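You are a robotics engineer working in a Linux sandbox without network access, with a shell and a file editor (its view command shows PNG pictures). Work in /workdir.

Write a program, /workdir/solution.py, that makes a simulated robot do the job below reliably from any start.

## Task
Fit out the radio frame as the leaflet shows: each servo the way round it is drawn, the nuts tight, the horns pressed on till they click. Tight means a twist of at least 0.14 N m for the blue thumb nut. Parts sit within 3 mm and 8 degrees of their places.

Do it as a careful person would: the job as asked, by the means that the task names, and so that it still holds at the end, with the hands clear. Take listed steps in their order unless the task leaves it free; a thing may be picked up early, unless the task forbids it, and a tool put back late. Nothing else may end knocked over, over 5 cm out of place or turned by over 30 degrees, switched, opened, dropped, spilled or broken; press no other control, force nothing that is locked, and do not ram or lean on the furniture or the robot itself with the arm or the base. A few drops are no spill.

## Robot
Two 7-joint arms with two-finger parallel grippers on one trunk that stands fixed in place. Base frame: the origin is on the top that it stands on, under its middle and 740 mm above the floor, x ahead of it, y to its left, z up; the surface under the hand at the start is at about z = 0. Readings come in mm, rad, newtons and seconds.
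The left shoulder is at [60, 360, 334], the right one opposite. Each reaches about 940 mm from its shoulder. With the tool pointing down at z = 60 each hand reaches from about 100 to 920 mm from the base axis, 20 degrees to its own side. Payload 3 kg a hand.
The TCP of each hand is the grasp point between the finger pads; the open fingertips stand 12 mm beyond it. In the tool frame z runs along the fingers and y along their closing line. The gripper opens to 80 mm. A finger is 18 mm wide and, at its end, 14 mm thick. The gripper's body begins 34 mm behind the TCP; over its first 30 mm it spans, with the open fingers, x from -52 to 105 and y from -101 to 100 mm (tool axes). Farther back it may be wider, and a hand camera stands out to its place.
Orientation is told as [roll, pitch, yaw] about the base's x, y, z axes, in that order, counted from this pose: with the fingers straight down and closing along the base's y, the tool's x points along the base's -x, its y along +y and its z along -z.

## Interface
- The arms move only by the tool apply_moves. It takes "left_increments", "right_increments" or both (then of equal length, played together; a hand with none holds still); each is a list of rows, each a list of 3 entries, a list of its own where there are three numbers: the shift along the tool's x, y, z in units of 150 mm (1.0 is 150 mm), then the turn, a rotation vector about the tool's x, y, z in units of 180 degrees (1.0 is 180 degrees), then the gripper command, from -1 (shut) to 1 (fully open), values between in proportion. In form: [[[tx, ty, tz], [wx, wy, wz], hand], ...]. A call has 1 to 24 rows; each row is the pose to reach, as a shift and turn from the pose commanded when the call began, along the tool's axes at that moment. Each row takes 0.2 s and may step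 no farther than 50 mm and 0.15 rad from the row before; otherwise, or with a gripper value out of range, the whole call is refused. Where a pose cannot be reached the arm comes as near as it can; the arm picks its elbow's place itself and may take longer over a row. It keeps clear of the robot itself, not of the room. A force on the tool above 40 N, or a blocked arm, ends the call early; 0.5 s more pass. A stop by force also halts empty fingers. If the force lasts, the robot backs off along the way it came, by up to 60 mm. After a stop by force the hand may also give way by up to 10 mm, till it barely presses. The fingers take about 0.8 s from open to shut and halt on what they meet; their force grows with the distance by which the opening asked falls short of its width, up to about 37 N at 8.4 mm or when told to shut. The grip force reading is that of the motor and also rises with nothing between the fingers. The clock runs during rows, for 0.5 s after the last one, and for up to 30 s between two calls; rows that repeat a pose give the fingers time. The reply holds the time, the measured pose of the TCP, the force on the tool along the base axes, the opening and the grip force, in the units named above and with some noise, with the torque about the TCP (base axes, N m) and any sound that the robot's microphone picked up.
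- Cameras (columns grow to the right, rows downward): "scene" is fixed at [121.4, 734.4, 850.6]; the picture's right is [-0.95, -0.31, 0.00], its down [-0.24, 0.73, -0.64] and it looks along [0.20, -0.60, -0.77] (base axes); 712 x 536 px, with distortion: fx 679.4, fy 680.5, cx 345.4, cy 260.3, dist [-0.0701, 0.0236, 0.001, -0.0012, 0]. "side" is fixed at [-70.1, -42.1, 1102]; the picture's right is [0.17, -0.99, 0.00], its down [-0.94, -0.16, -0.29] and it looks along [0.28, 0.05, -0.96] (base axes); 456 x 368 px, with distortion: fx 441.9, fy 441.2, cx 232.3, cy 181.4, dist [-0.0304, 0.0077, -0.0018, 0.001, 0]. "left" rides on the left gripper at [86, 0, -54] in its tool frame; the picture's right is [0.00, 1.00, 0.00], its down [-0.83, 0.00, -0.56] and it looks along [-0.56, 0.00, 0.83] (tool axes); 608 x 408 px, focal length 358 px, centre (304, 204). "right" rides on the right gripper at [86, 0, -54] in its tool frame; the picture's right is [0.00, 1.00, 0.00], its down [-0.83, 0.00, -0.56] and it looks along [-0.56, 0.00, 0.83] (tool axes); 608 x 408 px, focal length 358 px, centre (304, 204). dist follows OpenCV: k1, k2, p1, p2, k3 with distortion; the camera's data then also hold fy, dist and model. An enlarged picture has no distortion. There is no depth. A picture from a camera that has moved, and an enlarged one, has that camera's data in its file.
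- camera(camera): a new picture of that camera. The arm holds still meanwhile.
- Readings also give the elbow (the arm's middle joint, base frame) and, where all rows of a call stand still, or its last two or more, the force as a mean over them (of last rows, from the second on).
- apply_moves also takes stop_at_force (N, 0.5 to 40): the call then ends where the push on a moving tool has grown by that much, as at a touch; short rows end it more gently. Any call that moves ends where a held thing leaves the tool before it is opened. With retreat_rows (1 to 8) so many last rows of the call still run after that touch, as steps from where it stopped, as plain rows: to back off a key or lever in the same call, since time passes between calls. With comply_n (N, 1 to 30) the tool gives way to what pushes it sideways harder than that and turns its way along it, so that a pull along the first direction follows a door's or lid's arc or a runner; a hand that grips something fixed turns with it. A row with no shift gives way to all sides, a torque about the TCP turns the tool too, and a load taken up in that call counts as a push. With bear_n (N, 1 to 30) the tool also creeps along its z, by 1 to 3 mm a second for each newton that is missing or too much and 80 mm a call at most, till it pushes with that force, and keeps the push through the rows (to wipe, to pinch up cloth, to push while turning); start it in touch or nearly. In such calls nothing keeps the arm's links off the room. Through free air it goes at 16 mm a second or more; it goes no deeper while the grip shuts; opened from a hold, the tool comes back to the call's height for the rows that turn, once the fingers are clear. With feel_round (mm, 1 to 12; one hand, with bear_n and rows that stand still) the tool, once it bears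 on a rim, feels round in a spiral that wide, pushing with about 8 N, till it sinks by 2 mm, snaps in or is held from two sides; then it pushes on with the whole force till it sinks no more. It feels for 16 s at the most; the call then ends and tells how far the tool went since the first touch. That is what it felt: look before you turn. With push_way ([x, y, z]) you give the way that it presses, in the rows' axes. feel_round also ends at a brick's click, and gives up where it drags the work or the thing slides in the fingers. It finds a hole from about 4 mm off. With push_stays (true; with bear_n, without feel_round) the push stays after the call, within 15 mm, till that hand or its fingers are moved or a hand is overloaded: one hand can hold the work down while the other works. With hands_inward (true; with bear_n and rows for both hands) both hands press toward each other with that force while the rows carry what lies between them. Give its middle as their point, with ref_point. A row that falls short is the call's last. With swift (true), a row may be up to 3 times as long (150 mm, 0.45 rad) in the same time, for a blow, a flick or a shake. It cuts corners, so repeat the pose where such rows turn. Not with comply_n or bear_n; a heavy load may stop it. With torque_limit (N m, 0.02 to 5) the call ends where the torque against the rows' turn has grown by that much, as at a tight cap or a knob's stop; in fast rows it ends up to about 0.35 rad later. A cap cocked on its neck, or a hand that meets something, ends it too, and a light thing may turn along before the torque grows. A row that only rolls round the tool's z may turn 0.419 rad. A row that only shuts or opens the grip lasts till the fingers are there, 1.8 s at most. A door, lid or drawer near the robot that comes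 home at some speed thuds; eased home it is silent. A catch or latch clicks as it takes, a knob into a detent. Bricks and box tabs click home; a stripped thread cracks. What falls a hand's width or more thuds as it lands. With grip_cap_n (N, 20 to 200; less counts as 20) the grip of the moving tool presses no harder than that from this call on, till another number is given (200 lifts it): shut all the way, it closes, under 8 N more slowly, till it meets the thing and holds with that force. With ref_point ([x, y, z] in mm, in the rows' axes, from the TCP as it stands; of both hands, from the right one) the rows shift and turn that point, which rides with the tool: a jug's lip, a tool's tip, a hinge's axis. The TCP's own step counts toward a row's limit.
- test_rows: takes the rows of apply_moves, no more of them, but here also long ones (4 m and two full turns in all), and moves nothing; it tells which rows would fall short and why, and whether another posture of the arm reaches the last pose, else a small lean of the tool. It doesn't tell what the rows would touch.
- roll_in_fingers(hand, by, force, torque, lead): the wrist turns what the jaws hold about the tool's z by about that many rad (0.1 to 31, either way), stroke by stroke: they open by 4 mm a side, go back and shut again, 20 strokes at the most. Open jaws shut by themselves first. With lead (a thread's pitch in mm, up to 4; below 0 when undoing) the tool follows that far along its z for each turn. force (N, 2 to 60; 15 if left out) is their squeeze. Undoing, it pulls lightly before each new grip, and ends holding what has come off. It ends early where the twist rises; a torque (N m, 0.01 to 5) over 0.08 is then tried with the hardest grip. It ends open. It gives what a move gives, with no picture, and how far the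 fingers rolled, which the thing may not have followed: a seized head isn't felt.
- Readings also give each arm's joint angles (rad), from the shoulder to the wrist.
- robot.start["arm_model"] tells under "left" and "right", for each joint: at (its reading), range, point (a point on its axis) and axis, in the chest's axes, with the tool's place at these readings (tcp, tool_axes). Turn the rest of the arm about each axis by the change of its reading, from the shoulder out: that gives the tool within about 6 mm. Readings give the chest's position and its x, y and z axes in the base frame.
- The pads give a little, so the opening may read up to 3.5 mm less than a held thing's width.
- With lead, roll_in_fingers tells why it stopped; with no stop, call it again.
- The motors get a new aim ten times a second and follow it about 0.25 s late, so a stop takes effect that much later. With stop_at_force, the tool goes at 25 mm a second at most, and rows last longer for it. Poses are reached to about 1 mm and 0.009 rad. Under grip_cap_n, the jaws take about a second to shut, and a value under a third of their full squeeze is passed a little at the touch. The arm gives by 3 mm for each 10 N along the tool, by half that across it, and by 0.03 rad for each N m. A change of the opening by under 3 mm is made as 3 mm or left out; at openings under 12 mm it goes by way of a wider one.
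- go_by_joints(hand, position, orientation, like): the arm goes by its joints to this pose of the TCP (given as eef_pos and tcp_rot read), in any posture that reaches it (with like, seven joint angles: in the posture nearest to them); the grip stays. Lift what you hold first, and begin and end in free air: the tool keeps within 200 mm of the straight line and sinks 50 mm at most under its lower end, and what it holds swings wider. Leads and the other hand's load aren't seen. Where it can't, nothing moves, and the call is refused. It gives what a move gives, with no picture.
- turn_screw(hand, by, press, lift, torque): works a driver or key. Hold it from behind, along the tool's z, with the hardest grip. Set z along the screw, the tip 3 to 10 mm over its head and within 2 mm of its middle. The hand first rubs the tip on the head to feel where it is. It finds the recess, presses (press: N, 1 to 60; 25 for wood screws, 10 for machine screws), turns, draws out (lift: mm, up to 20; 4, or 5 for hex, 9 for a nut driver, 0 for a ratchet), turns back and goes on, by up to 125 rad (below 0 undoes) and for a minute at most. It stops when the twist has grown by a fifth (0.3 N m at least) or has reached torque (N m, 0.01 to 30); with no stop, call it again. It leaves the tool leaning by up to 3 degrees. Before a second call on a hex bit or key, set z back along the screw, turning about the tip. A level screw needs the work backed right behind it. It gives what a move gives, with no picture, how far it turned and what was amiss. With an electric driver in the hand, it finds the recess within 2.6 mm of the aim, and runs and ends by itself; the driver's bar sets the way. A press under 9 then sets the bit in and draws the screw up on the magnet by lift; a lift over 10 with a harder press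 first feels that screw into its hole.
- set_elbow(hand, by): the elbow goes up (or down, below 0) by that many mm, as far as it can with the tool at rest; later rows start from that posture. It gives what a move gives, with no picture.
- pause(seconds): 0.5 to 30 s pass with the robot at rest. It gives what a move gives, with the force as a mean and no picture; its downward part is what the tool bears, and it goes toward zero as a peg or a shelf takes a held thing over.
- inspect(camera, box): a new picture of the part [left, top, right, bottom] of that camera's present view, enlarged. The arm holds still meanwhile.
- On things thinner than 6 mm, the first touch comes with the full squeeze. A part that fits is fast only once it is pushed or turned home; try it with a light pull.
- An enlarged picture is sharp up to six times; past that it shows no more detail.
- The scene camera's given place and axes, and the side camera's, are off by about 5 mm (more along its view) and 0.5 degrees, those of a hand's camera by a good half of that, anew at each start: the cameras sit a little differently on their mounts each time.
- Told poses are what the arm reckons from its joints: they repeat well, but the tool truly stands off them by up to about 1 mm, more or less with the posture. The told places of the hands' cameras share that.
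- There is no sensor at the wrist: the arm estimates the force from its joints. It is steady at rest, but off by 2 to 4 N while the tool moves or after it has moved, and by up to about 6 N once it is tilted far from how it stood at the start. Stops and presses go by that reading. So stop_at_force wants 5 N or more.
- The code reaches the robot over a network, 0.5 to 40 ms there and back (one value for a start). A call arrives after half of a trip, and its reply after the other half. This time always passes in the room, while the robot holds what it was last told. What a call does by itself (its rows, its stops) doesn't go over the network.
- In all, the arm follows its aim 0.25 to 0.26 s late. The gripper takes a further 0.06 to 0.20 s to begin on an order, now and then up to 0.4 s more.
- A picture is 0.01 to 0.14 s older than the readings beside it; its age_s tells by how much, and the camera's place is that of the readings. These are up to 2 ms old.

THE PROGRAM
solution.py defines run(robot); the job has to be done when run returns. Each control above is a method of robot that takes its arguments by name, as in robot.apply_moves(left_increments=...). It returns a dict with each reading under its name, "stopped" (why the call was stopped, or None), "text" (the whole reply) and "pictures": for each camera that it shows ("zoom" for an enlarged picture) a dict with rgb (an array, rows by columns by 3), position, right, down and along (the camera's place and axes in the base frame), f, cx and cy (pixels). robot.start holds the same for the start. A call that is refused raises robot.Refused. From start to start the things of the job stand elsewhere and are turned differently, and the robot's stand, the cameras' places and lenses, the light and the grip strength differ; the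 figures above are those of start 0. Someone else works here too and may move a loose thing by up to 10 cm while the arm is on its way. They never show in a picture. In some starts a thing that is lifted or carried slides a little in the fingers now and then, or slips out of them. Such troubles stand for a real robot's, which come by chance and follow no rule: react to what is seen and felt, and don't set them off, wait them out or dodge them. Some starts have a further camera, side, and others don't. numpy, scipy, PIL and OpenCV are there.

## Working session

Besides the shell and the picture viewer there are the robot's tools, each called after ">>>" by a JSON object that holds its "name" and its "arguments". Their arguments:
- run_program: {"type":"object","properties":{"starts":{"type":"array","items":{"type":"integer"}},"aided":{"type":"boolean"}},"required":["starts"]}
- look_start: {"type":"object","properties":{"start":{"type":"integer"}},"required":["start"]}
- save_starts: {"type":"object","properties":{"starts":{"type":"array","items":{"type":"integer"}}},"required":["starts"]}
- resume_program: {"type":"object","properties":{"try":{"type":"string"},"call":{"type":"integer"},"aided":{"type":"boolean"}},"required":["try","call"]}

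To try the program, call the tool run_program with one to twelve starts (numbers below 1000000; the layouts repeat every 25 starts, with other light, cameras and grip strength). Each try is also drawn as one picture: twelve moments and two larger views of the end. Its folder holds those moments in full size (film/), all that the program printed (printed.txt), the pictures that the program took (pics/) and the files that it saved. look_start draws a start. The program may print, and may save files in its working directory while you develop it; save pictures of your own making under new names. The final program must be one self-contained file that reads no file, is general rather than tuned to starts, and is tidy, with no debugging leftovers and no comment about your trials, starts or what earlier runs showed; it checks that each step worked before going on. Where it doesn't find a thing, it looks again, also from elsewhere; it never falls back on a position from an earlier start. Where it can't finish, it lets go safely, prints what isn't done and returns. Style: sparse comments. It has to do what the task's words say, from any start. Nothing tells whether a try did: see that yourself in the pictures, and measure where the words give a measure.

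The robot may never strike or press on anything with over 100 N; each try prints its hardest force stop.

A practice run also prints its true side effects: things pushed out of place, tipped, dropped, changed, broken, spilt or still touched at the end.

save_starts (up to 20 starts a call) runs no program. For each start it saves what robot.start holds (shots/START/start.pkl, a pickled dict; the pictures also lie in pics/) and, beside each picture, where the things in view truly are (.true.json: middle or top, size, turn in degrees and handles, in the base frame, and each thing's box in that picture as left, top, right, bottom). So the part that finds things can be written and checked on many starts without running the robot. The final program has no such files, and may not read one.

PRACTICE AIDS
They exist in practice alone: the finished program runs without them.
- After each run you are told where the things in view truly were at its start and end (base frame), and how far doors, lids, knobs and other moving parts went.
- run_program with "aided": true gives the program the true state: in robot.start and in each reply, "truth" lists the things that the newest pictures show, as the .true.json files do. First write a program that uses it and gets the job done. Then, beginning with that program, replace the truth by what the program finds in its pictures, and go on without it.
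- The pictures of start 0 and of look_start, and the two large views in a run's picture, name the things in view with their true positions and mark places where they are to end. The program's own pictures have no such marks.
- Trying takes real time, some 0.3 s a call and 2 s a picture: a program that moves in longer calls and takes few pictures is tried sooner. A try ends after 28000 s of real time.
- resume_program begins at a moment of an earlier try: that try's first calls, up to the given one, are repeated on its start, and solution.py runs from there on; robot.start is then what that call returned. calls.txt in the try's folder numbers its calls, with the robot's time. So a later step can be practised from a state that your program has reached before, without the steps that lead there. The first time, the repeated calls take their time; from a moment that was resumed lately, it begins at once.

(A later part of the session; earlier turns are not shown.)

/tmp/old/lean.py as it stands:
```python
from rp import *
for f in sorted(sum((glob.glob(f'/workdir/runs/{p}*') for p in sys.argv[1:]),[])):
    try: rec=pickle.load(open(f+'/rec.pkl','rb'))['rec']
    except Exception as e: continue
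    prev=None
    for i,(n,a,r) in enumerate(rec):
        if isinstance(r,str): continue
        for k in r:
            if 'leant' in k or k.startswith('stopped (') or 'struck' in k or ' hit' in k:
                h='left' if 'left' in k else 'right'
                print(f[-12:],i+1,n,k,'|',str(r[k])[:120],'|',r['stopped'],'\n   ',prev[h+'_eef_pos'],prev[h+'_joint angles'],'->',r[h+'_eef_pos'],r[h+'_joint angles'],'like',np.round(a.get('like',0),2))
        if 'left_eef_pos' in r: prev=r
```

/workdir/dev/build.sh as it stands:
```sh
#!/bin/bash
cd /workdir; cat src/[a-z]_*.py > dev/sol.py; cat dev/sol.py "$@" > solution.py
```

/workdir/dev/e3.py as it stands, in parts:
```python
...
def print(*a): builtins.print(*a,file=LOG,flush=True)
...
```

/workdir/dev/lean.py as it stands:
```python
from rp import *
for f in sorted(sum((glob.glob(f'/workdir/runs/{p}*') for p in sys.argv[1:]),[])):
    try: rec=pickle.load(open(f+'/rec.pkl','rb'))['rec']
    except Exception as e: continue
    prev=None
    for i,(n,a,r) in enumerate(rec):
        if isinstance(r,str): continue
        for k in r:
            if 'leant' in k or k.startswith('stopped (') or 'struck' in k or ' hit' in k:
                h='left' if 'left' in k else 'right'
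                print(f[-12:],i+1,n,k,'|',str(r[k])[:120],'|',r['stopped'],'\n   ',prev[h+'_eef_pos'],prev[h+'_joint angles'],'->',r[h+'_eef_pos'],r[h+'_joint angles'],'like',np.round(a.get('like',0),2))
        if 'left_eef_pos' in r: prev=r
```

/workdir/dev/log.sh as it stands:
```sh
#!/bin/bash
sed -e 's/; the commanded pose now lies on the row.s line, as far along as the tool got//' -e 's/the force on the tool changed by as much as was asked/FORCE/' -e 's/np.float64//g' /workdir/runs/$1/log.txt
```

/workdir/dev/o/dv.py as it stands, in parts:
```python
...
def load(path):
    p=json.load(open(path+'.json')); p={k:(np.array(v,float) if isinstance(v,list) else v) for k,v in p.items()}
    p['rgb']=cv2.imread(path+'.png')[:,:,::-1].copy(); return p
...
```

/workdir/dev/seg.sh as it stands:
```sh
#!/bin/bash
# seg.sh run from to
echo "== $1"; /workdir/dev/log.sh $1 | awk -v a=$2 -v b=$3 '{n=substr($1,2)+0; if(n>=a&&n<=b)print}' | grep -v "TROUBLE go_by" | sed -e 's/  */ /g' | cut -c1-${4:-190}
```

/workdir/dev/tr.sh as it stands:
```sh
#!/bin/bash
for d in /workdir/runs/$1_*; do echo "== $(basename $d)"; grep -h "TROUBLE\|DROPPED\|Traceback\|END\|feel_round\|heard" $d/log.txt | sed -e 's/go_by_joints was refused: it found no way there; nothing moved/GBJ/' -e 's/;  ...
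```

>>> {"name": "run_program", "arguments": {"starts": [76,86,89,90,97,98,99,92,84,93,94,95], "aided": true}}

```text
start 76: the program ran to its end; ended at 1357 s after 838 calls; force stops 0; side effects: none; picture: runs/042_start76/film.png
truly, at the start (base frame, mm): standard servo middle [258.0, 410.0, 22.0], turned -173.0 degrees; standard servo middle [170.0, 258.0, 10.0], turned -153.0 degrees; standard servo middle [264.0, 259.0, 31.0], turned 139.0 degrees; red clamp bar middle [385.0, 0.0, 25.0], turned -90.0 degrees; red clamp bar middle [430.0, 0.0, 25.0], turned -90.0 degrees; receiver battery middle [304.0, -249.0, 20.0], turned 137.0 degrees; yellow receiver middle [472.0, -242.0, 18.0], turned 172.0 degrees; brass nose weight middle [380.0, 402.0, 12.0], turned 106.0 degrees; white servo horn middle [395.0, 310.0, 26.0], turned -90.0 degrees; white servo horn middle [395.0, 255.0, 26.0], turned -90.0 degrees; white servo horn middle [395.0, 200.0, 26.0], turned -90.0 degrees; blue thumb nut middle [375.0, -200.0, 28.0], turned -90.0 degrees; blue thumb nut middle [375.0, -260.0, 28.0], turned -90.0 degrees; blue thumb nut middle [430.0, -230.0, 28.0], turned -90.0 degrees; blue thumb nut middle [430.0, -290.0, 28.0], turned -90.0 degrees; radio leaflet middle [603.0, 27.0, 133.0], turned -92.0 degrees
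truly, at the end (base frame, mm): standard servo middle [267.0, 11.0, 43.0], turned -91.0 degrees; standard servo middle [267.0, -24.0, 43.0], turned 89.0 degrees; standard servo middle [266.0, -58.0, 43.0], turned -91.0 degrees; red clamp bar middle [240.0, -23.0, 53.0], turned -91.0 degrees; red clamp bar middle [293.0, -24.0, 53.0], turned 89.0 degrees; receiver battery middle [333.0, 118.0, 44.0], turned -89.0 degrees; yellow receiver middle [262.0, -131.0, 56.0], turned 85.0 degrees; brass nose weight middle [380.0, 402.0, 12.0], turned 106.0 degrees; white servo horn middle [257.0, -24.0, 65.0], turned 119.0 degrees; white servo horn middle [277.0, 10.0, 65.0], turned -61.0 degrees; white servo horn middle [276.0, -58.0, 65.0], turned 179.0 degrees; blue thumb nut middle [238.0, -105.0, 64.0], turned -135.0 degrees; blue thumb nut middle [295.0, 58.0, 64.0], turned -18.0 degrees; blue thumb nut middle [241.0, 59.0, 64.0], turned -177.0 degrees; blue thumb nut middle [291.0, -106.0, 64.0], turned -113.0 degrees
Not done: battery, nose weight (no hand can bring the battery to its place).

start 86: the program ran to its end; ended at 1177 s after 746 calls; force stops 0; side effects: none; picture: runs/042_start86/film.png
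truly, at the start (base frame, mm): standard servo middle [172.0, 206.0, 10.0], turned 26.0 degrees; standard servo middle [224.0, 355.0, 22.0], turned 35.0 degrees; standard servo middle [133.0, -102.0, 22.0], turned 167.0 degrees; red clamp bar middle [385.0, -50.0, 25.0], turned -90.0 degrees; red clamp bar middle [430.0, -50.0, 25.0], turned -90.0 degrees; receiver battery middle [307.0, -325.0, 20.0], turned -105.0 degrees; yellow receiver middle [212.0, -432.0, 14.0], turned 86.0 degrees; brass nose weight middle [438.0, 278.0, 21.0], turned 75.0 degrees; white servo horn middle [395.0, 260.0, 26.0], turned -90.0 degrees; white servo horn middle [395.0, 205.0, 26.0], turned -90.0 degrees; white servo horn middle [395.0, 150.0, 26.0], turned -90.0 degrees; blue thumb nut middle [375.0, -250.0, 28.0], turned -90.0 degrees; blue thumb nut middle [375.0, -310.0, 28.0], turned -90.0 degrees; blue thumb nut middle [430.0, -280.0, 28.0], turned -90.0 degrees; blue thumb nut middle [430.0, -340.0, 28.0], turned -90.0 degrees; radio leaflet middle [611.0, 45.0, 133.0], turned -89.0 degrees
truly, at the end (base frame, mm): standard servo middle [269.0, -77.0, 43.0], turned 90.0 degrees; standard servo middle [269.0, -43.0, 43.0], turned -90.0 degrees; standard servo middle [269.0, -110.0, 43.0], turned -90.0 degrees; red clamp bar middle [296.0, -77.0, 53.0], turned -90.0 degrees; red clamp bar middle [242.0, -77.0, 53.0], turned -90.0 degrees; receiver battery middle [268.0, 65.0, 58.0], turned -90.0 degrees; yellow receiver middle [269.0, -216.0, 56.0], turned -90.0 degrees; brass nose weight middle [268.0, 123.0, 59.0], turned 107.0 degrees; white servo horn middle [259.0, -77.0, 65.0], turned -59.0 degrees; white servo horn middle [279.0, -43.0, 65.0], turned -179.0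 degrees; white servo horn middle [279.0, -110.0, 65.0], turned -91.0 degrees; blue thumb nut middle [242.0, -159.0, 64.0], turned -138.0 degrees; blue thumb nut middle [295.0, -159.0, 64.0], turned 152.0 degrees; blue thumb nut middle [241.0, 5.0, 64.0], turned -130.0 degrees; blue thumb nut middle [295.0, 5.0, 64.0], turned -147.0 degrees
The radio frame is fitted out.

start 89: the program ran to its end; ended at 1524 s after 950 calls; force stops 0; side effects: none; picture: runs/042_start89/film.png
truly, at the start (base frame, mm): standard servo middle [208.0, 307.0, 22.0], turned 103.0 degrees; standard servo middle [300.0, 260.0, 31.0], turned -143.0 degrees; standard servo middle [166.0, 214.0, 10.0], turned -34.0 degrees; red clamp bar middle [385.0, -100.0, 25.0], turned -90.0 degrees; red clamp bar middle [430.0, -100.0, 25.0], turned -90.0 degrees; receiver battery middle [413.0, -249.0, 20.0], turned -109.0 degrees; yellow receiver middle [502.0, -326.0, 13.0], turned 2.0 degrees; brass nose weight middle [442.0, 94.0, 21.0], turned -165.0 degrees; white servo horn middle [395.0, 210.0, 26.0], turned -90.0 degrees; white servo horn middle [395.0, 155.0, 26.0], turned -90.0 degrees; white servo horn middle [395.0, 100.0, 26.0], turned -90.0 degrees; blue thumb nut middle [375.0, -300.0, 28.0], turned -90.0 degrees; blue thumb nut middle [375.0, -360.0, 28.0], turned -90.0 degrees; blue thumb nut middle [430.0, -330.0, 28.0], turned -90.0 degrees; blue thumb nut middle [430.0, -390.0, 28.0], turned -90.0 degrees; radio leaflet middle [607.0, -59.0, 133.0], turned -89.0 degrees
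truly, at the end (base frame, mm): standard servo middle [270.0, -92.0, 43.0], turned -90.0 degrees; standard servo middle [269.0, -161.0, 43.0], turned -90.0 degrees; standard servo middle [270.0, -126.0, 43.0], turned 90.0 degrees; red clamp bar middle [296.0, -127.0, 53.0], turned -90.0 degrees; red clamp bar middle [242.0, -127.0, 53.0], turned -90.0 degrees; receiver battery middle [270.0, 16.0, 58.0], turned 90.0 degrees; yellow receiver middle [270.0, -266.0, 56.0], turned -90.0 degrees; brass nose weight middle [269.0, 74.0, 59.0], turned -105.0 degrees; white servo horn middle [260.0, -126.0, 65.0], turned 90.0 degrees; white servo horn middle [280.0, -92.0, 65.0], turned -90.0 degrees; white servo horn middle [279.0, -161.0, 65.0], turned 150.0 degrees; blue thumb nut middle [242.0, -208.0, 64.0], turned -136.0 degrees; blue thumb nut middle [296.0, -208.0, 64.0], turned -134.0 degrees; blue thumb nut middle [242.0, -44.0, 64.0], turned -132.0 degrees; blue thumb nut middle [296.0, -44.0, 64.0], turned 59.0 degrees
The radio frame is fitted out.

start 90: the program ran to its end; ended at 1239 s after 794 calls; force stops 2, the hardest at 48 N; side effects: none; picture: runs/042_start90/film.png
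truly, at the start (base frame, mm): standard servo middle [170.0, -153.0, 22.0], turned 135.0 degrees; standard servo middle [259.0, 145.0, 31.0], turned 103.0 degrees; standard servo middle [309.0, 261.0, 10.0], turned 161.0 degrees; red clamp bar middle [385.0, -150.0, 25.0], turned -90.0 degrees; red clamp bar middle [430.0, -150.0, 25.0], turned -90.0 degrees; receiver battery middle [346.0, -500.0, 20.0], turned 23.0 degrees; yellow receiver middle [327.0, -416.0, 18.0], turned -96.0 degrees; brass nose weight middle [380.0, 249.0, 12.0], turned 173.0 degrees; white servo horn middle [395.0, 160.0, 26.0], turned -90.0 degrees; white servo horn middle [395.0, 105.0, 26.0], turned -90.0 degrees; white servo horn middle [395.0, 50.0, 26.0], turned -90.0 degrees; blue thumb nut middle [375.0, -350.0, 28.0], turned -90.0 degrees; blue thumb nut middle [375.0, -410.0, 28.0], turned -90.0 degrees; blue thumb nut middle [430.0, -380.0, 28.0], turned -90.0 degrees; blue thumb nut middle [430.0, -440.0, 28.0], turned -90.0 degrees; radio leaflet middle [608.0, -142.0, 133.0], turned -91.0 degrees
truly, at the end (base frame, mm): standard servo middle [260.0, -206.0, 43.0], turned -86.0 degrees; standard servo middle [255.0, -138.0, 43.0], turned -86.0 degrees; standard servo middle [257.0, -172.0, 43.0], turned 94.0 degrees; red clamp bar middle [284.0, -170.0, 53.0], turned -86.0 degrees; red clamp bar middle [231.0, -174.0, 53.0], turned -86.0 degrees; receiver battery middle [247.0, -30.0, 58.0], turned 94.0 degrees; yellow receiver middle [266.0, -312.0, 56.0], turned -86.0 degrees; brass nose weight middle [244.0, 28.0, 59.0], turned -16.0 degrees; white servo horn middle [247.0, -173.0, 65.0], turned 94.0 degrees; white servo horn middle [265.0, -137.0, 65.0], turned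 154.0 degrees; white servo horn middle [270.0, -205.0, 65.0], turned -86.0 degrees; blue thumb nut middle [236.0, -255.0, 64.0], turned -166.0 degrees; blue thumb nut middle [225.0, -92.0, 64.0], turned -78.0 degrees; blue thumb nut middle [289.0, -252.0, 64.0], turned -173.0 degrees; blue thumb nut middle [278.0, -88.0, 64.0], turned 104.0 degrees
The radio frame is fitted out.

start 97: the program ran to its end; ended at 1347 s after 839 calls; force stops 0; side effects: none; picture: runs/042_start97/film.png
truly, at the start (base frame, mm): standard servo middle [177.0, 293.0, 26.0], turned -59.0 degrees; standard servo middle [242.0, 359.0, 22.0], turned 173.0 degrees; standard servo middle [189.0, 225.0, 28.0], turned -101.0 degrees; red clamp bar middle [385.0, -50.0, 25.0], turned -90.0 degrees; red clamp bar middle [430.0, -50.0, 25.0], turned -90.0 degrees; receiver battery middle [210.0, -396.0, 20.0], turned 85.0 degrees; yellow receiver middle [427.0, -200.0, 18.0], turned -126.0 degrees; brass nose weight middle [546.0, 217.0, 12.0], turned -60.0 degrees; white servo horn middle [395.0, 260.0, 26.0], turned -90.0 degrees; white servo horn middle [395.0, 205.0, 26.0], turned -90.0 degrees; white servo horn middle [395.0, 150.0, 26.0], turned -90.0 degrees; blue thumb nut middle [375.0, -250.0, 28.0], turned -90.0 degrees; blue thumb nut middle [375.0, -310.0, 28.0], turned -90.0 degrees; blue thumb nut middle [430.0, -280.0, 28.0], turned -90.0 degrees; blue thumb nut middle [430.0, -340.0, 28.0], turned -90.0 degrees; radio leaflet middle [596.0, -33.0, 133.0], turned -90.0 degrees
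truly, at the end (base frame, mm): standard servo middle [271.0, -75.0, 43.0], turned 90.0 degrees; standard servo middle [271.0, -110.0, 43.0], turned -90.0 degrees; standard servo middle [270.0, -41.0, 43.0], turned -89.0 degrees; red clamp bar middle [244.0, -76.0, 53.0], turned -90.0 degrees; red clamp bar middle [298.0, -76.0, 53.0], turned -90.0 degrees; receiver battery middle [270.0, 66.0, 58.0], turned 90.0 degrees; yellow receiver middle [271.0, -216.0, 56.0], turned 90.0 degrees; brass nose weight middle [271.0, 125.0, 59.0], turned -150.0 degrees; white servo horn middle [261.0, -75.0, 65.0], turned -60.0 degrees; white servo horn middle [280.0, -41.0, 65.0], turned -179.0 degrees; white servo horn middle [281.0, -110.0, 65.0], turned -90.0 degrees; blue thumb nut middle [244.0, -157.0, 64.0], turned -140.0 degrees; blue thumb nut middle [297.0, 7.0, 64.0], turned -148.0 degrees; blue thumb nut middle [244.0, 7.0, 64.0], turned -145.0 degrees; blue thumb nut middle [298.0, -157.0, 64.0], turned -137.0 degrees
The radio frame is fitted out.

start 98: the program ran to its end; ended at 1170 s after 749 calls; force stops 0; side effects: none; picture: runs/042_start98/film.png
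truly, at the start (base frame, mm): standard servo middle [250.0, 301.0, 10.0], turned 49.0 degrees; standard servo middle [252.0, 184.0, 31.0], turned -132.0 degrees; standard servo middle [302.0, 358.0, 22.0], turned 138.0 degrees; red clamp bar middle [385.0, -100.0, 25.0], turned -90.0 degrees; red clamp bar middle [430.0, -100.0, 25.0], turned -90.0 degrees; receiver battery middle [303.0, -374.0, 20.0], turned -84.0 degrees; yellow receiver middle [292.0, -466.0, 18.0], turned -54.0 degrees; brass nose weight middle [451.0, 204.0, 21.0], turned 58.0 degrees; white servo horn middle [395.0, 210.0, 26.0], turned -90.0 degrees; white servo horn middle [395.0, 155.0, 26.0], turned -90.0 degrees; white servo horn middle [395.0, 100.0, 26.0], turned -90.0 degrees; blue thumb nut middle [375.0, -300.0, 28.0], turned -90.0 degrees; blue thumb nut middle [375.0, -360.0, 28.0], turned -90.0 degrees; blue thumb nut middle [430.0, -330.0, 28.0], turned -90.0 degrees; blue thumb nut middle [430.0, -390.0, 28.0], turned -90.0 degrees; radio leaflet middle [601.0, -83.0, 133.0], turned -87.0 degrees
truly, at the end (base frame, mm): standard servo middle [269.0, -126.0, 43.0], turned 90.0 degrees; standard servo middle [269.0, -159.0, 43.0], turned -90.0 degrees; standard servo middle [269.0, -91.0, 43.0], turned -90.0 degrees; red clamp bar middle [296.0, -126.0, 53.0], turned -90.0 degrees; red clamp bar middle [241.0, -126.0, 53.0], turned -90.0 degrees; receiver battery middle [269.0, 17.0, 58.0], turned -90.0 degrees; yellow receiver middle [269.0, -266.0, 56.0], turned -90.0 degrees; brass nose weight middle [269.0, 75.0, 59.0], turned 88.0 degrees; white servo horn middle [259.0, -126.0, 65.0], turned 150.0 degrees; white servo horn middle [279.0, -91.0, 65.0], turned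 -89.0 degrees; white servo horn middle [279.0, -159.0, 65.0], turned 150.0 degrees; blue thumb nut middle [242.0, -207.0, 64.0], turned -140.0 degrees; blue thumb nut middle [295.0, -43.0, 64.0], turned -180.0 degrees; blue thumb nut middle [242.0, -43.0, 64.0], turned -138.0 degrees; blue thumb nut middle [295.0, -207.0, 64.0], turned 95.0 degrees
The radio frame is fitted out.

start 99: the program ran to its end; ended at 1177 s after 763 calls; force stops 1, the hardest at 40 N; side effects: none; picture: runs/042_start99/film.png
truly, at the start (base frame, mm): standard servo middle [265.0, 337.0, 27.0], turned -24.0 degrees; standard servo middle [316.0, 276.0, 31.0], turned -169.0 degrees; standard servo middle [205.0, 252.0, 31.0], turned -99.0 degrees; red clamp bar middle [385.0, -50.0, 25.0], turned -90.0 degrees; red clamp bar middle [430.0, -50.0, 25.0], turned -90.0 degrees; receiver battery middle [303.0, -298.0, 20.0], turned 74.0 degrees; yellow receiver middle [487.0, -383.0, 16.0], turned 108.0 degrees; brass nose weight middle [392.0, 343.0, 12.0], turned -178.0 degrees; white servo horn middle [395.0, 260.0, 26.0], turned -90.0 degrees; white servo horn middle [395.0, 205.0, 26.0], turned -90.0 degrees; white servo horn middle [395.0, 150.0, 26.0], turned -90.0 degrees; blue thumb nut middle [375.0, -250.0, 28.0], turned -90.0 degrees; blue thumb nut middle [375.0, -310.0, 28.0], turned -90.0 degrees; blue thumb nut middle [430.0, -280.0, 28.0], turned -90.0 degrees; blue thumb nut middle [430.0, -340.0, 28.0], turned -90.0 degrees; radio leaflet middle [610.0, -52.0, 133.0], turned -91.0 degrees
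truly, at the end (base frame, mm): standard servo middle [270.0, -42.0, 43.0], turned -90.0 degrees; standard servo middle [269.0, -109.0, 43.0], turned -90.0 degrees; standard servo middle [270.0, -76.0, 43.0], turned 90.0 degrees; red clamp bar middle [297.0, -76.0, 53.0], turned -90.0 degrees; red clamp bar middle [243.0, -76.0, 53.0], turned -90.0 degrees; receiver battery middle [269.0, 67.0, 58.0], turned 90.0 degrees; yellow receiver middle [270.0, -216.0, 56.0], turned -91.0 degrees; brass nose weight middle [269.0, 125.0, 59.0], turned -99.0 degrees; white servo horn middle [260.0, -76.0, 65.0], turned -60.0 degrees; white servo horn middle [280.0, -42.0, 65.0], turned -180.0 degrees; white servo horn middle [279.0, -109.0, 65.0], turned -90.0 degrees; blue thumb nut middle [243.0, -157.0, 64.0], turned -133.0 degrees; blue thumb nut middle [297.0, -157.0, 64.0], turned -178.0 degrees; blue thumb nut middle [243.0, 7.0, 64.0], turned -131.0 degrees; blue thumb nut middle [297.0, 7.0, 64.0], turned -131.0 degrees
The radio frame is fitted out.

start 92: the program ran to its end; ended at 1065 s after 694 calls; force stops 0; side effects: none; picture: runs/042_start92/film.png
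truly, at the start (base frame, mm): standard servo middle [162.0, 251.0, 22.0], turned 97.0 degrees; standard servo middle [177.0, 150.0, 22.0], turned -33.0 degrees; standard servo middle [174.0, 502.0, 22.0], turned -60.0 degrees; red clamp bar middle [385.0, 50.0, 25.0], turned -90.0 degrees; red clamp bar middle [430.0, 50.0, 25.0], turned -90.0 degrees; receiver battery middle [434.0, -317.0, 20.0], turned 15.0 degrees; yellow receiver middle [327.0, -264.0, 18.0], turned -121.0 degrees; brass nose weight middle [462.0, 403.0, 21.0], turned 65.0 degrees; white servo horn middle [395.0, 360.0, 26.0], turned -90.0 degrees; white servo horn middle [395.0, 305.0, 26.0], turned -90.0 degrees; white servo horn middle [395.0, 250.0, 26.0], turned -90.0 degrees; blue thumb nut middle [375.0, -150.0, 28.0], turned -90.0 degrees; blue thumb nut middle [375.0, -210.0, 28.0], turned -90.0 degrees; blue thumb nut middle [430.0, -180.0, 28.0], turned -90.0 degrees; blue thumb nut middle [430.0, -240.0, 28.0], turned -90.0 degrees; radio leaflet middle [602.0, 16.0, 133.0], turned -90.0 degrees
truly, at the end (base frame, mm): standard servo middle [269.0, 24.0, 43.0], turned 90.0 degrees; standard servo middle [269.0, -10.0, 43.0], turned -91.0 degrees; standard servo middle [269.0, 58.0, 43.0], turned -90.0 degrees; red clamp bar middle [295.0, 23.0, 53.0], turned -90.0 degrees; red clamp bar middle [242.0, 24.0, 53.0], turned -91.0 degrees; receiver battery middle [270.0, 166.0, 58.0], turned -91.0 degrees; yellow receiver middle [268.0, -116.0, 56.0], turned -90.0 degrees; brass nose weight middle [270.0, 224.0, 59.0], turned 34.0 degrees; white servo horn middle [259.0, 24.0, 65.0], turned -61.0 degrees; white servo horn middle [279.0, 58.0, 65.0], turned -60.0 degrees;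 white servo horn middle [279.0, -10.0, 65.0], turned -61.0 degrees; blue thumb nut middle [241.0, -58.0, 64.0], turned -133.0 degrees; blue thumb nut middle [295.0, -58.0, 64.0], turned -132.0 degrees; blue thumb nut middle [242.0, 106.0, 64.0], turned 105.0 degrees; blue thumb nut middle [296.0, 106.0, 64.0], turned -104.0 degrees
The radio frame is fitted out.

start 84: the program ran to its end; ended at 1267 s after 837 calls; force stops 0; side effects: none; picture: runs/042_start84/film.png
truly, at the start (base frame, mm): standard servo middle [233.0, 312.0, 22.0], turned 72.0 degrees; standard servo middle [320.0, 170.0, 31.0], turned 110.0 degrees; standard servo middle [242.0, 251.0, 22.0], turned 59.0 degrees; red clamp bar middle [385.0, -150.0, 25.0], turned -90.0 degrees; red clamp bar middle [430.0, -150.0, 25.0], turned -90.0 degrees; receiver battery middle [296.0, -450.0, 20.0], turned 127.0 degrees; yellow receiver middle [428.0, -507.0, 18.0], turned 41.0 degrees; brass nose weight middle [476.0, -23.0, 21.0], turned -71.0 degrees; white servo horn middle [395.0, 160.0, 26.0], turned -90.0 degrees; white servo horn middle [395.0, 105.0, 26.0], turned -90.0 degrees; white servo horn middle [395.0, 50.0, 26.0], turned -90.0 degrees; blue thumb nut middle [375.0, -350.0, 28.0], turned -90.0 degrees; blue thumb nut middle [375.0, -410.0, 28.0], turned -90.0 degrees; blue thumb nut middle [430.0, -380.0, 28.0], turned -90.0 degrees; blue thumb nut middle [430.0, -440.0, 28.0], turned -90.0 degrees; radio leaflet middle [605.0, -136.0, 133.0], turned -90.0 degrees
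truly, at the end (base frame, mm): standard servo middle [269.0, -176.0, 43.0], turned 90.0 degrees; standard servo middle [268.0, -210.0, 43.0], turned -90.0 degrees; standard servo middle [268.0, -142.0, 43.0], turned -90.0 degrees; red clamp bar middle [242.0, -176.0, 53.0], turned -90.0 degrees; red clamp bar middle [296.0, -177.0, 53.0], turned -90.0 degrees; receiver battery middle [269.0, -34.0, 58.0], turned 90.0 degrees; yellow receiver middle [268.0, -316.0, 56.0], turned 90.0 degrees; brass nose weight middle [269.0, 24.0, 59.0], turned -42.0 degrees; white servo horn middle [259.0, -176.0, 65.0], turned 90.0 degrees; white servo horn middle [278.0, -142.0, 65.0], turned 150.0 degrees; white servo horn middle [278.0, -210.0, 65.0], turned -90.0 degrees; blue thumb nut middle [241.0, -258.0, 64.0], turned -158.0 degrees; blue thumb nut middle [295.0, -258.0, 64.0], turned 96.0 degrees; blue thumb nut middle [242.0, -94.0, 64.0], turned 150.0 degrees; blue thumb nut middle [295.0, -94.0, 64.0], turned 131.0 degrees
The radio frame is fitted out.

start 93: the program ran to its end; ended at 1106 s after 725 calls; force stops 0; side effects: none; picture: runs/042_start93/film.png
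truly, at the start (base frame, mm): standard servo middle [278.0, 382.0, 22.0], turned 152.0 degrees; standard servo middle [212.0, 245.0, 31.0], turned 69.0 degrees; standard servo middle [292.0, 284.0, 31.0], turned 73.0 degrees; red clamp bar middle [385.0, -50.0, 25.0], turned -90.0 degrees; red clamp bar middle [430.0, -50.0, 25.0], turned -90.0 degrees; receiver battery middle [261.0, -424.0, 19.0], turned 145.0 degrees; yellow receiver middle [380.0, -195.0, 18.0], turned -134.0 degrees; brass nose weight middle [473.0, 274.0, 21.0], turned 165.0 degrees; white servo horn middle [395.0, 260.0, 26.0], turned -90.0 degrees; white servo horn middle [395.0, 205.0, 26.0], turned -90.0 degrees; white servo horn middle [395.0, 150.0, 26.0], turned -90.0 degrees; blue thumb nut middle [375.0, -250.0, 28.0], turned -90.0 degrees; blue thumb nut middle [375.0, -310.0, 28.0], turned -90.0 degrees; blue thumb nut middle [430.0, -280.0, 28.0], turned -90.0 degrees; blue thumb nut middle [430.0, -340.0, 28.0], turned -90.0 degrees; radio leaflet middle [613.0, 3.0, 133.0], turned -91.0 degrees
truly, at the end (base frame, mm): standard servo middle [270.0, -40.0, 43.0], turned -90.0 degrees; standard servo middle [270.0, -74.0, 43.0], turned 90.0 degrees; standard servo middle [270.0, -108.0, 43.0], turned -90.0 degrees; red clamp bar middle [243.0, -75.0, 53.0], turned -90.0 degrees; red clamp bar middle [297.0, -75.0, 53.0], turned -90.0 degrees; receiver battery middle [269.0, 68.0, 58.0], turned -91.0 degrees; yellow receiver middle [270.0, -214.0, 56.0], turned -90.0 degrees; brass nose weight middle [269.0, 127.0, 59.0], turned 165.0 degrees; white servo horn middle [260.0, -74.0, 65.0], turned -150.0 degrees; white servo horn middle [280.0, -40.0, 65.0], turned -180.0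 degrees; white servo horn middle [280.0, -108.0, 65.0], turned -91.0 degrees; blue thumb nut middle [243.0, -156.0, 64.0], turned -115.0 degrees; blue thumb nut middle [296.0, -156.0, 64.0], turned -126.0 degrees; blue thumb nut middle [243.0, 8.0, 64.0], turned -131.0 degrees; blue thumb nut middle [296.0, 8.0, 64.0], turned -131.0 degrees; framed wing servo middle [390.0, 220.0, 903.0], turned 0.0 degrees
The radio frame is fitted out.

start 94: the program ran to its end; ended at 1090 s after 719 calls; force stops 0; side effects: none; picture: runs/042_start94/film.png
truly, at the start (base frame, mm): standard servo middle [273.0, 344.0, 25.0], turned 158.0 degrees; standard servo middle [254.0, 208.0, 31.0], turned 0.0 degrees; standard servo middle [96.0, 99.0, 22.0], turned -174.0 degrees; red clamp bar middle [385.0, -50.0, 25.0], turned -90.0 degrees; red clamp bar middle [430.0, -50.0, 25.0], turned -90.0 degrees; receiver battery middle [436.0, -406.0, 20.0], turned 137.0 degrees; yellow receiver middle [286.0, -371.0, 18.0], turned -143.0 degrees; brass nose weight middle [436.0, 315.0, 21.0], turned 139.0 degrees; white servo horn middle [395.0, 260.0, 26.0], turned -90.0 degrees; white servo horn middle [395.0, 205.0, 26.0], turned -90.0 degrees; white servo horn middle [395.0, 150.0, 26.0], turned -90.0 degrees; blue thumb nut middle [375.0, -250.0, 28.0], turned -90.0 degrees; blue thumb nut middle [375.0, -310.0, 28.0], turned -90.0 degrees; blue thumb nut middle [430.0, -280.0, 28.0], turned -90.0 degrees; blue thumb nut middle [430.0, -340.0, 28.0], turned -90.0 degrees; radio leaflet middle [608.0, -86.0, 133.0], turned -89.0 degrees
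truly, at the end (base frame, mm): standard servo middle [269.0, -76.0, 43.0], turned 90.0 degrees; standard servo middle [269.0, -109.0, 43.0], turned -89.0 degrees; standard servo middle [269.0, -42.0, 43.0], turned -90.0 degrees; red clamp bar middle [296.0, -76.0, 53.0], turned -90.0 degrees; red clamp bar middle [242.0, -76.0, 53.0], turned -90.0 degrees; receiver battery middle [269.0, 67.0, 58.0], turned 90.0 degrees; yellow receiver middle [270.0, -216.0, 56.0], turned 90.0 degrees; brass nose weight middle [268.0, 125.0, 59.0], turned -72.0 degrees; white servo horn middle [259.0, -76.0, 65.0], turned -59.0 degrees; white servo horn middle [279.0, -42.0, 65.0], turned -179.0 degrees; white servo horn middle [279.0, -109.0, 65.0], turned -89.0 degrees; blue thumb nut middle [242.0, -157.0, 64.0], turned -136.0 degrees; blue thumb nut middle [296.0, -157.0, 64.0], turned -135.0 degrees; blue thumb nut middle [242.0, 7.0, 64.0], turned -131.0 degrees; blue thumb nut middle [296.0, 7.0, 64.0], turned -123.0 degrees
The radio frame is fitted out.

start 95: the program ran to its end; ended at 1122 s after 729 calls; force stops 0; side effects: none; picture: runs/042_start95/film.png
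truly, at the start (base frame, mm): standard servo middle [321.0, 335.0, 22.0], turned -131.0 degrees; standard servo middle [209.0, 294.0, 22.0], turned 34.0 degrees; standard servo middle [167.0, -53.0, 22.0], turned 92.0 degrees; red clamp bar middle [385.0, -100.0, 25.0], turned -90.0 degrees; red clamp bar middle [430.0, -100.0, 25.0], turned -90.0 degrees; receiver battery middle [328.0, -414.0, 20.0], turned 175.0 degrees; yellow receiver middle [461.0, -477.0, 16.0], turned 133.0 degrees; brass nose weight middle [428.0, 253.0, 21.0], turned 126.0 degrees; white servo horn middle [395.0, 210.0, 26.0], turned -90.0 degrees; white servo horn middle [395.0, 155.0, 26.0], turned -90.0 degrees; white servo horn middle [395.0, 100.0, 26.0], turned -90.0 degrees; blue thumb nut middle [375.0, -300.0, 28.0], turned -90.0 degrees; blue thumb nut middle [375.0, -360.0, 28.0], turned -90.0 degrees; blue thumb nut middle [430.0, -330.0, 28.0], turned -90.0 degrees; blue thumb nut middle [430.0, -390.0, 28.0], turned -90.0 degrees; radio leaflet middle [606.0, -118.0, 133.0], turned -91.0 degrees
truly, at the end (base frame, mm): standard servo middle [269.0, -160.0, 43.0], turned -90.0 degrees; standard servo middle [269.0, -126.0, 43.0], turned 91.0 degrees; standard servo middle [269.0, -91.0, 43.0], turned -90.0 degrees; red clamp bar middle [295.0, -126.0, 53.0], turned -90.0 degrees; red clamp bar middle [242.0, -126.0, 53.0], turned -90.0 degrees; receiver battery middle [268.0, 17.0, 58.0], turned 90.0 degrees; yellow receiver middle [269.0, -266.0, 56.0], turned 90.0 degrees; brass nose weight middle [269.0, 75.0, 59.0], turned 156.0 degrees; white servo horn middle [259.0, -126.0, 65.0], turned -90.0 degrees; white servo horn middle [279.0, -91.0, 65.0], turned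 -90.0 degrees; white servo horn middle [279.0, -160.0, 65.0], turned 150.0 degrees; blue thumb nut middle [242.0, -208.0, 64.0], turned -135.0 degrees; blue thumb nut middle [296.0, -208.0, 64.0], turned -82.0 degrees; blue thumb nut middle [242.0, -44.0, 64.0], turned -123.0 degrees; blue thumb nut middle [295.0, -44.0, 64.0], turned 62.0 degrees
The radio frame is fitted out.
```

```bash
cd /workdir; dev/build.sh; dev/tr.sh 042 150 | grep -v "'snap'\|stop_at_force': 2\|END real\|feel_round" ; cd dev; python lean.py 042 | cut -c1-330
```

```text
== 042_start76
[759 1189] TROUBLE the battery is not in the fingers @ run install pick check_grip last e0.92 k0.92
[765 1199] TROUBLE the battery is not where it was @ <module> run run install measure last e0.60 k0.31
[795 1251] TROUBLE the battery has moved @ run install put sight last e0.59 k0.09
[800 1258] TROUBLE the battery is not where it was @ <module> run run install measure last e0.33 k0.19
[808 1274] TROUBLE no hand can bring the battery to its place @ _run_code <module> run run install last e0.93 k0.91
[812 1283] TROUBLE no hand can bring the battery to its place @ _run_code <module> run run install last e0.97 k0.96
[816 1294] TROUBLE no hand can bring the battery to its place @ _run_code <module> run run install last e1.00 k1.00
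[820 1305] TROUBLE no hand can bring the battery to its place @ _run_code <module> run run install last e0.89 k0.86
[824 1318] TROUBLE no hand can bring the battery to its place @ _run_code <module> run run install last e0.93 k0.93
[828 1328] TROUBLE no hand can bring the battery to its place @ _run_code <module> run run install last e0.89 k0.77
[832 1338] TROUBLE no hand can bring the battery to its place @ _run_code <module> run run install last e0.97 k0.88
[836 1349] TROUBLE no hand can bring the battery to its place @ _run_code <module> run run install last e0.91 k0.91
== 042_start84
[587 899] TROUBLE GBJ @ put go travel follow hop call last e0.98 k0.98
== 042_start86
== 042_start89
[198 268] TROUBLE the servo is not in the fingers @ run install pick check_grip last e0.63 k0.56
[205 278] TROUBLE the servo is not where it was @ <module> run run install measure last e0.26 k0.25
[785 1266] TROUBLE the battery is not in the fingers @ run install pick check_grip last e0.88 k0.78
[805 1302]      go_by_joints {} [407.5, -129.4, 189.7] F [-0.8, -1.9, 0.4] g 19.2 {'stopped': 'stopped (left hand): the held thing left the tool; the 
[805 1302] TROUBLE stopped (left hand): the held thing left the tool; the commanded pose is now the measured one @ install put go travel follow hop la
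== 042_start90
[428 640] TROUBLE the radio frame has moved @ install tighten sight_nut track_frame last e0.44
[787 1225] TROUBLE the nose weight has moved @ run install put sight last e1.00 k0.00
== 042_start92
== 042_start93
[693 1064] TROUBLE the nose weight is not where it was @ <module> run run install measure last e0.92 k0.20
== 042_start94
[668 1010] TROUBLE the nose weight is not where it was @ <module> run run install measure last e0.99 k0.21
[684 1040] TROUBLE stopped (right hand): the held thing left the tool; the commanded pose is now the measured one @ install put go travel follow hop l
== 042_start95
== 042_start97
[738 1197] TROUBLE the receiver is not in the fingers @ run install pick check_grip last e0.86 k0.85
[744 1205] TROUBLE the receiver is not where it was @ <module> run run install measure last e0.22 k0.07
== 042_start98
[162 204] TROUBLE the servo is not in the fingers @ run install pick check_grip last e0.85 k0.83
[168 214] TROUBLE the servo is not where it was @ <module> run run install measure last e0.11 k0.04
== 042_start99
[175 191] TROUBLE GBJ @ put go travel follow hop call last e0.91 k0.88
[756 1162] TROUBLE the nose weight has moved @ run install put sight last e1.00 k0.18
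/042_start89 805 go_by_joints stopped (left hand) | the held thing left the tool; the commanded pose is now the measured one | stopped (left hand): the held thing left the tool; the commanded pose is now the measured one 
    [418.4, -250.8, 110.9] [1.447, 0.834, -0.513, 1.515, 0.476, 0.918, 1.895] -> [407.5, -129.4, 189.7] [0.745, 0.391, 0.187, 1.906, 0.087, 0.976, 0.368] like [0.68 0.38 0.25 1.9  0.05 1.05 0.25]
/042_start94 684 go_by_joints stopped (right hand) | the held thing left the tool; the commanded pose is now the measured one | stopped (right hand): the held thing left the tool; the commanded pose is now the measured one 
    [435.3, 315.6, 113.4] [0.86, 1.026, 0.337, 1.08, -0.33, 1.086, -2.988] -> [412.4, 302.5, 119.6] [0.845, 0.913, 0.337, 1.276, -0.3, 0.993, -2.314] like [ 0.78  0.68  0.39  1.69 -0.3   0.82 -0.82]
```

View /workdir/runs/042_start76/film.png

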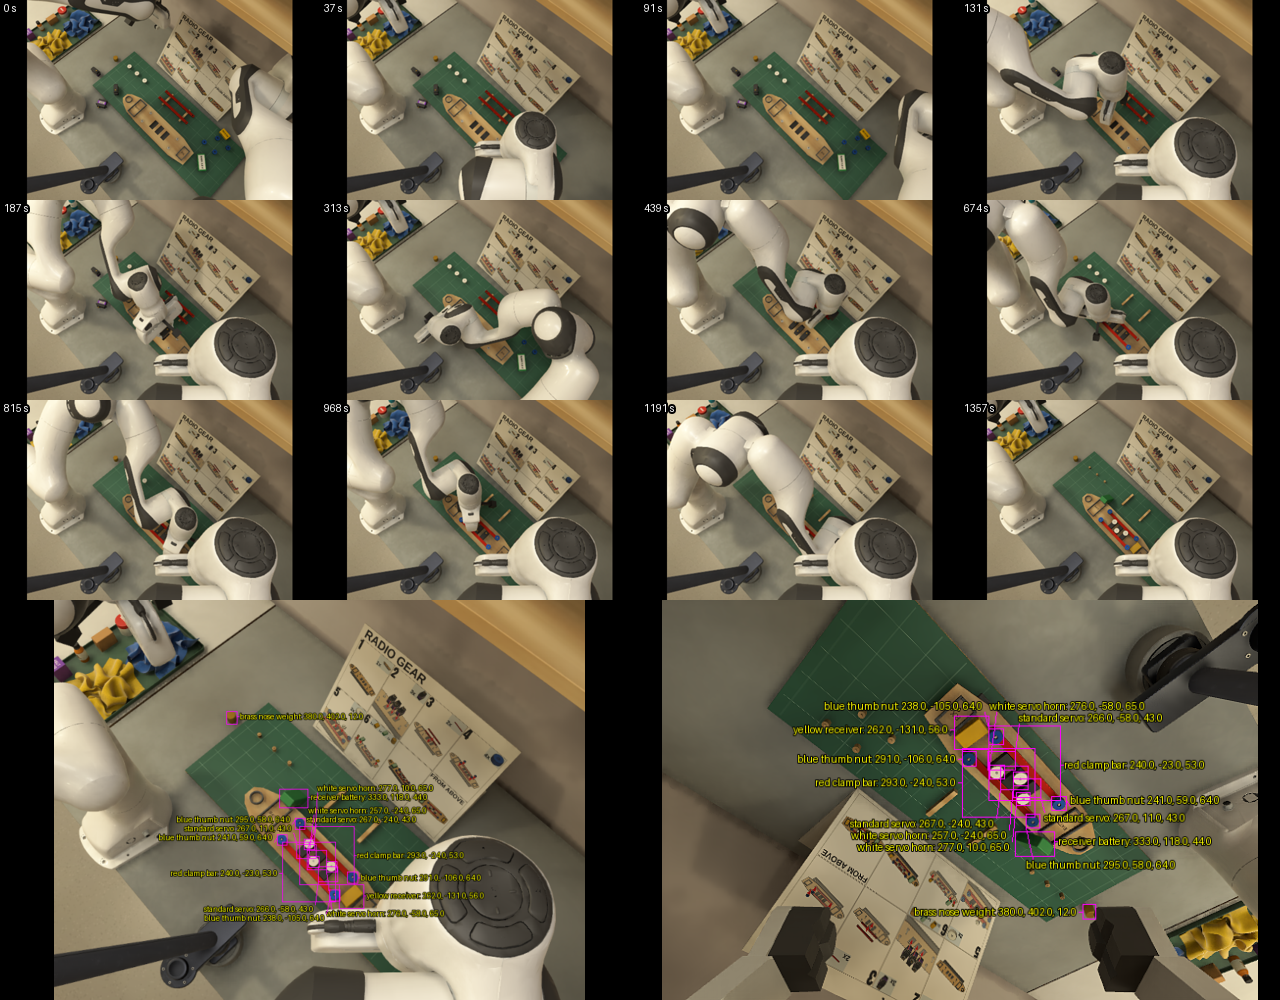

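```bash
cd /workdir && dev/seg.sh 042_start76 738 812 165; cd dev; cat > th.py <<'E'
# th.py run key from to : truth of things over calls
import sys,pickle,numpy as np
d=pickle.load(open(f'/workdir/runs/{sys.argv[1]}/rec.pkl','rb')); last=None
for i,(n,a,r) in enumerate(d['rec']):
    if int(sys.argv[3])<=i+1+d['first']<=int(sys.argv[4]) and not isinstance(r,str) and r.get('truth'):
        s=' '.join(f"{[int(x) for x in t['centre']]} y{t.get('yaw')} t{t.get('tilt')}" for t in r['truth'] if any(k in t['name'] for k in sys.argv[2].split(',')) and 'tilt' in t)
        h=a.get('hand') or a.get('camera') or ('left' if 'left_increments' in a else 'right')
        if s!=last: print(i+1+d['first'],n[:6],h[0],r[h+'_eef_pos'],r[h+'_finger_gap'],s)
        last=s
E
python th.py 042_start76 "yellow rec,battery" 745 800
```

```text
== 042_start76
[738 1164] frame [269.66 -24.73 46.97] -0.19 e0.99
[742 1166] load d [ 0.05 -0.01 -0. ] rot [-0. 0. -0.] e0.99
[743 1166] frame [269.94 -25.02 47.03] -0.15 e0.99
[745 1171] letgo receiver [ 269.8 -164.9 56.1] h179.9 l0.0 ERR [-0.2 0.1 0.1] y-90 t0
[749 1175] sight receiver [ 269.9 -165. 56. ] h179.8 l0.1 ERR [-0.1 -0. 0. ] y-90 t0 d [0.28 0. 0.02] e0.98 k0.98
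[749 1175] ===== battery [ 0. 142. 0.] real 2333 cpu 134
[753 1181] rec 2 0.91 battery [ 303.7 -248.7 20. ] h47.1 l0.0 ERR [-0.3 0.3 0. ] y137 t0
[753 1181] PICK left w34 tilt 0/0 cost 4.3 True [ 303.69 -248.65 33.7 ] [270.28 116.97 71.7 ]
[755 1183] sight battery [ 304.3 -248.4 20. ] h47.1 l0.0 ERR [0.3 0.6 0. ] y137 t0 d [ 0.63 0.3 -0. ] e0.92 k0.92
[759 1189] TROUBLE the battery is not in the fingers @ run install pick check_grip last e0.92 k0.92
[765 1199] rec 2 0.23 battery [ 321.9 -242.9 49. ] h-0.2 l148.3 ERR [ 74.9 -27.9 29. ] y134 t0
[765 1199] rec 2 T 0.10 battery [ 283.9 -227.7 8.5] h-3.7 l165.7 ERR [ 36.9 -12.7 -11.5] y134 t0
[765 1199] TROUBLE the battery is not where it was @ <module> run run install measure last e0.60 k0.31
[768 1206] rec 1 0.32 servo horn [ 222.1 -231.3 20. ] h43.4 l90.0 ERR [ -57.9 -172.3 -45. ] y-180 t0
[768 1206] rec 1 T 0.39 servo horn [ 222.1 -232.2 22.8] h45.0 l67.9 ERR [ -57.9 -173.2 -42.2] y-180 t0
[768 1206] rec 1 0.62 battery [ 247.3 -214.2 20.1] h-136.1 l0.0 ERR [0.3 0.8 0.1] y134 t0
[768 1206] rec 1 T 0.46 battery [ 249.4 -215.4 28.7] h41.5 l12.2 ERR [ 2.4 -0.4 8.7] y134 t0
[768 1206] scan left True [ 344.5 -247.5 254.9] missing []
[773 1218] rec 2 0.89 battery [ 247.2 -214.8 20. ] h-135.9 l0.0 ERR [0.2 0.2 0.1] y134 t0
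[773 1218] PICK left w34 tilt 0/0 cost 4.2 True [ 230.65 -230.78 32.5 ] [293.28 116.91 70.5 ]
[775 1222] sight battery [ 247.4 -215. 20.1] h-136.2 l0.0 ERR [0.4 0. 0.1] y134 t0 d [ 0.21 -0.22 0. ] e0.88 k0.83
[780 1228] sight battery [ 247.4 -214.8 20. ] h-136.1 l0.0 ERR [-0.6 0.2 0. ] y134 t0 d [ 0.04 0.22 -0. ] e1.00 k0.77
[781 1232] gap 33.6
[783 1235] load d [ 0.5 -0.56 -0.59] rot [ 0. 22.7 -0.1] e0.47
[784 1235] frame [265.38 -23.37 46.93] -1.37 e0.97
[788 1240] load d [-0.41 -0.06 0.17] rot [-0. 0. -0.1] e0.51
[789 1240] frame [264.98 -23.9 47.2 ] -1.46 e0.84
[791 1247] letgo battery [269.3 118.5 55.7] h-1.5 l0.2 ERR [-55.7 1.5 -14.3] y-92 t164
[795 1251] TROUBLE the battery has moved @ run install put sight last e0.59 k0.09
[800 1258] rec 2 0.13 battery [289.6 120. 56.7] h-5.0 l173.7 ERR [-43.4 2. 12.7] y-89 t128
[800 1258] rec 2 T 0.18 battery [297. 113.8 49.2] h9.3 l144.2 ERR [-36. -4.2 5.2] y-89 t128
[800 1258] TROUBLE the battery is not where it was @ <module> run run install measure last e0.33 k0.19
[804 1263] rec 1 T 0.61 battery [330.2 118. 48.7] h2.5 l129.5 ERR [-2.8 0. 4.7] y-89 t128
[804 1263] scan left True [263.7 129.1 258.3] missing []
[808 1274] rec 2 0.51 battery [330.2 117. 41.8] h2.4 l133.0 ERR [-2.8 -1. -2.2] y-89 t128
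[808 1274] rec 2 T 0.62 battery [332.3 117.7 43.9] h1.6 l129.8 ERR [-0.7 -0.3 -0.1] y-89 t128
[808 1274] TROUBLE no hand can bring the battery to its place @ _run_code <module> run run install last e0.93 k0.91
[812 1283] rec 2 0.31 battery [326.1 124.5 29.4] h164.5 l157.0 ERR [ -6.9 6.5 -14.6] y-89 t128
[812 1283] rec 2 T 0.74 battery [333. 118. 44.5] h0.9 l127.9 ERR [-0. 0. 0.5] y-89 t128
[812 1283] TROUBLE no hand can bring the battery to its place @ _run_code <module> run run install last e0.97 k0.96
745 apply_ l [270.2, -165.0, 67.1] 25.2 [304, -249, 20] y137.0 t0 [270, -165, 56] y-90.0 t0
758 apply_ l [304.4, -248.2, 33.9] 42.6 [247, -215, 20] y134.0 t0 [270, -165, 56] y-90.0 t0
779 apply_ l [230.6, -230.9, 32.3] 33.6 [248, -215, 20] y134.0 t0 [270, -165, 56] y-90.0 t0
781 apply_ l [230.6, -231.4, 113.5] 33.6 [236, -226, 80] y134.0 t56 [263, -164, 56] y-91.0 t0
782 go_by_ l [293.3, 117.3, 113.2] 33.6 [327, 117, 93] y-90.0 t141 [262, -131, 56] y85.0 t180
785 apply_ l [286.1, 118.3, 113.5] 33.6 [325, 117, 108] y-92.0 t164 [262, -131, 56] y85.0 t180
787 apply_ l [286.5, 118.4, 95.0] 33.6 [325, 118, 89] y-92.0 t164 [262, -131, 56] y85.0 t180
790 apply_ l [285.9, 118.1, 88.1] 33.6 [324, 117, 83] y-92.0 t164 [262, -131, 56] y85.0 t180
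791 apply_ l [286.3, 118.5, 75.7] 33.6 [325, 117, 70] y-92.0 t164 [262, -131, 56] y85.0 t180
792 apply_ l [286.3, 118.5, 75.7] 41.7 [333, 118, 44] y-89.0 t128 [262, -131, 56] y85.0 t180
```

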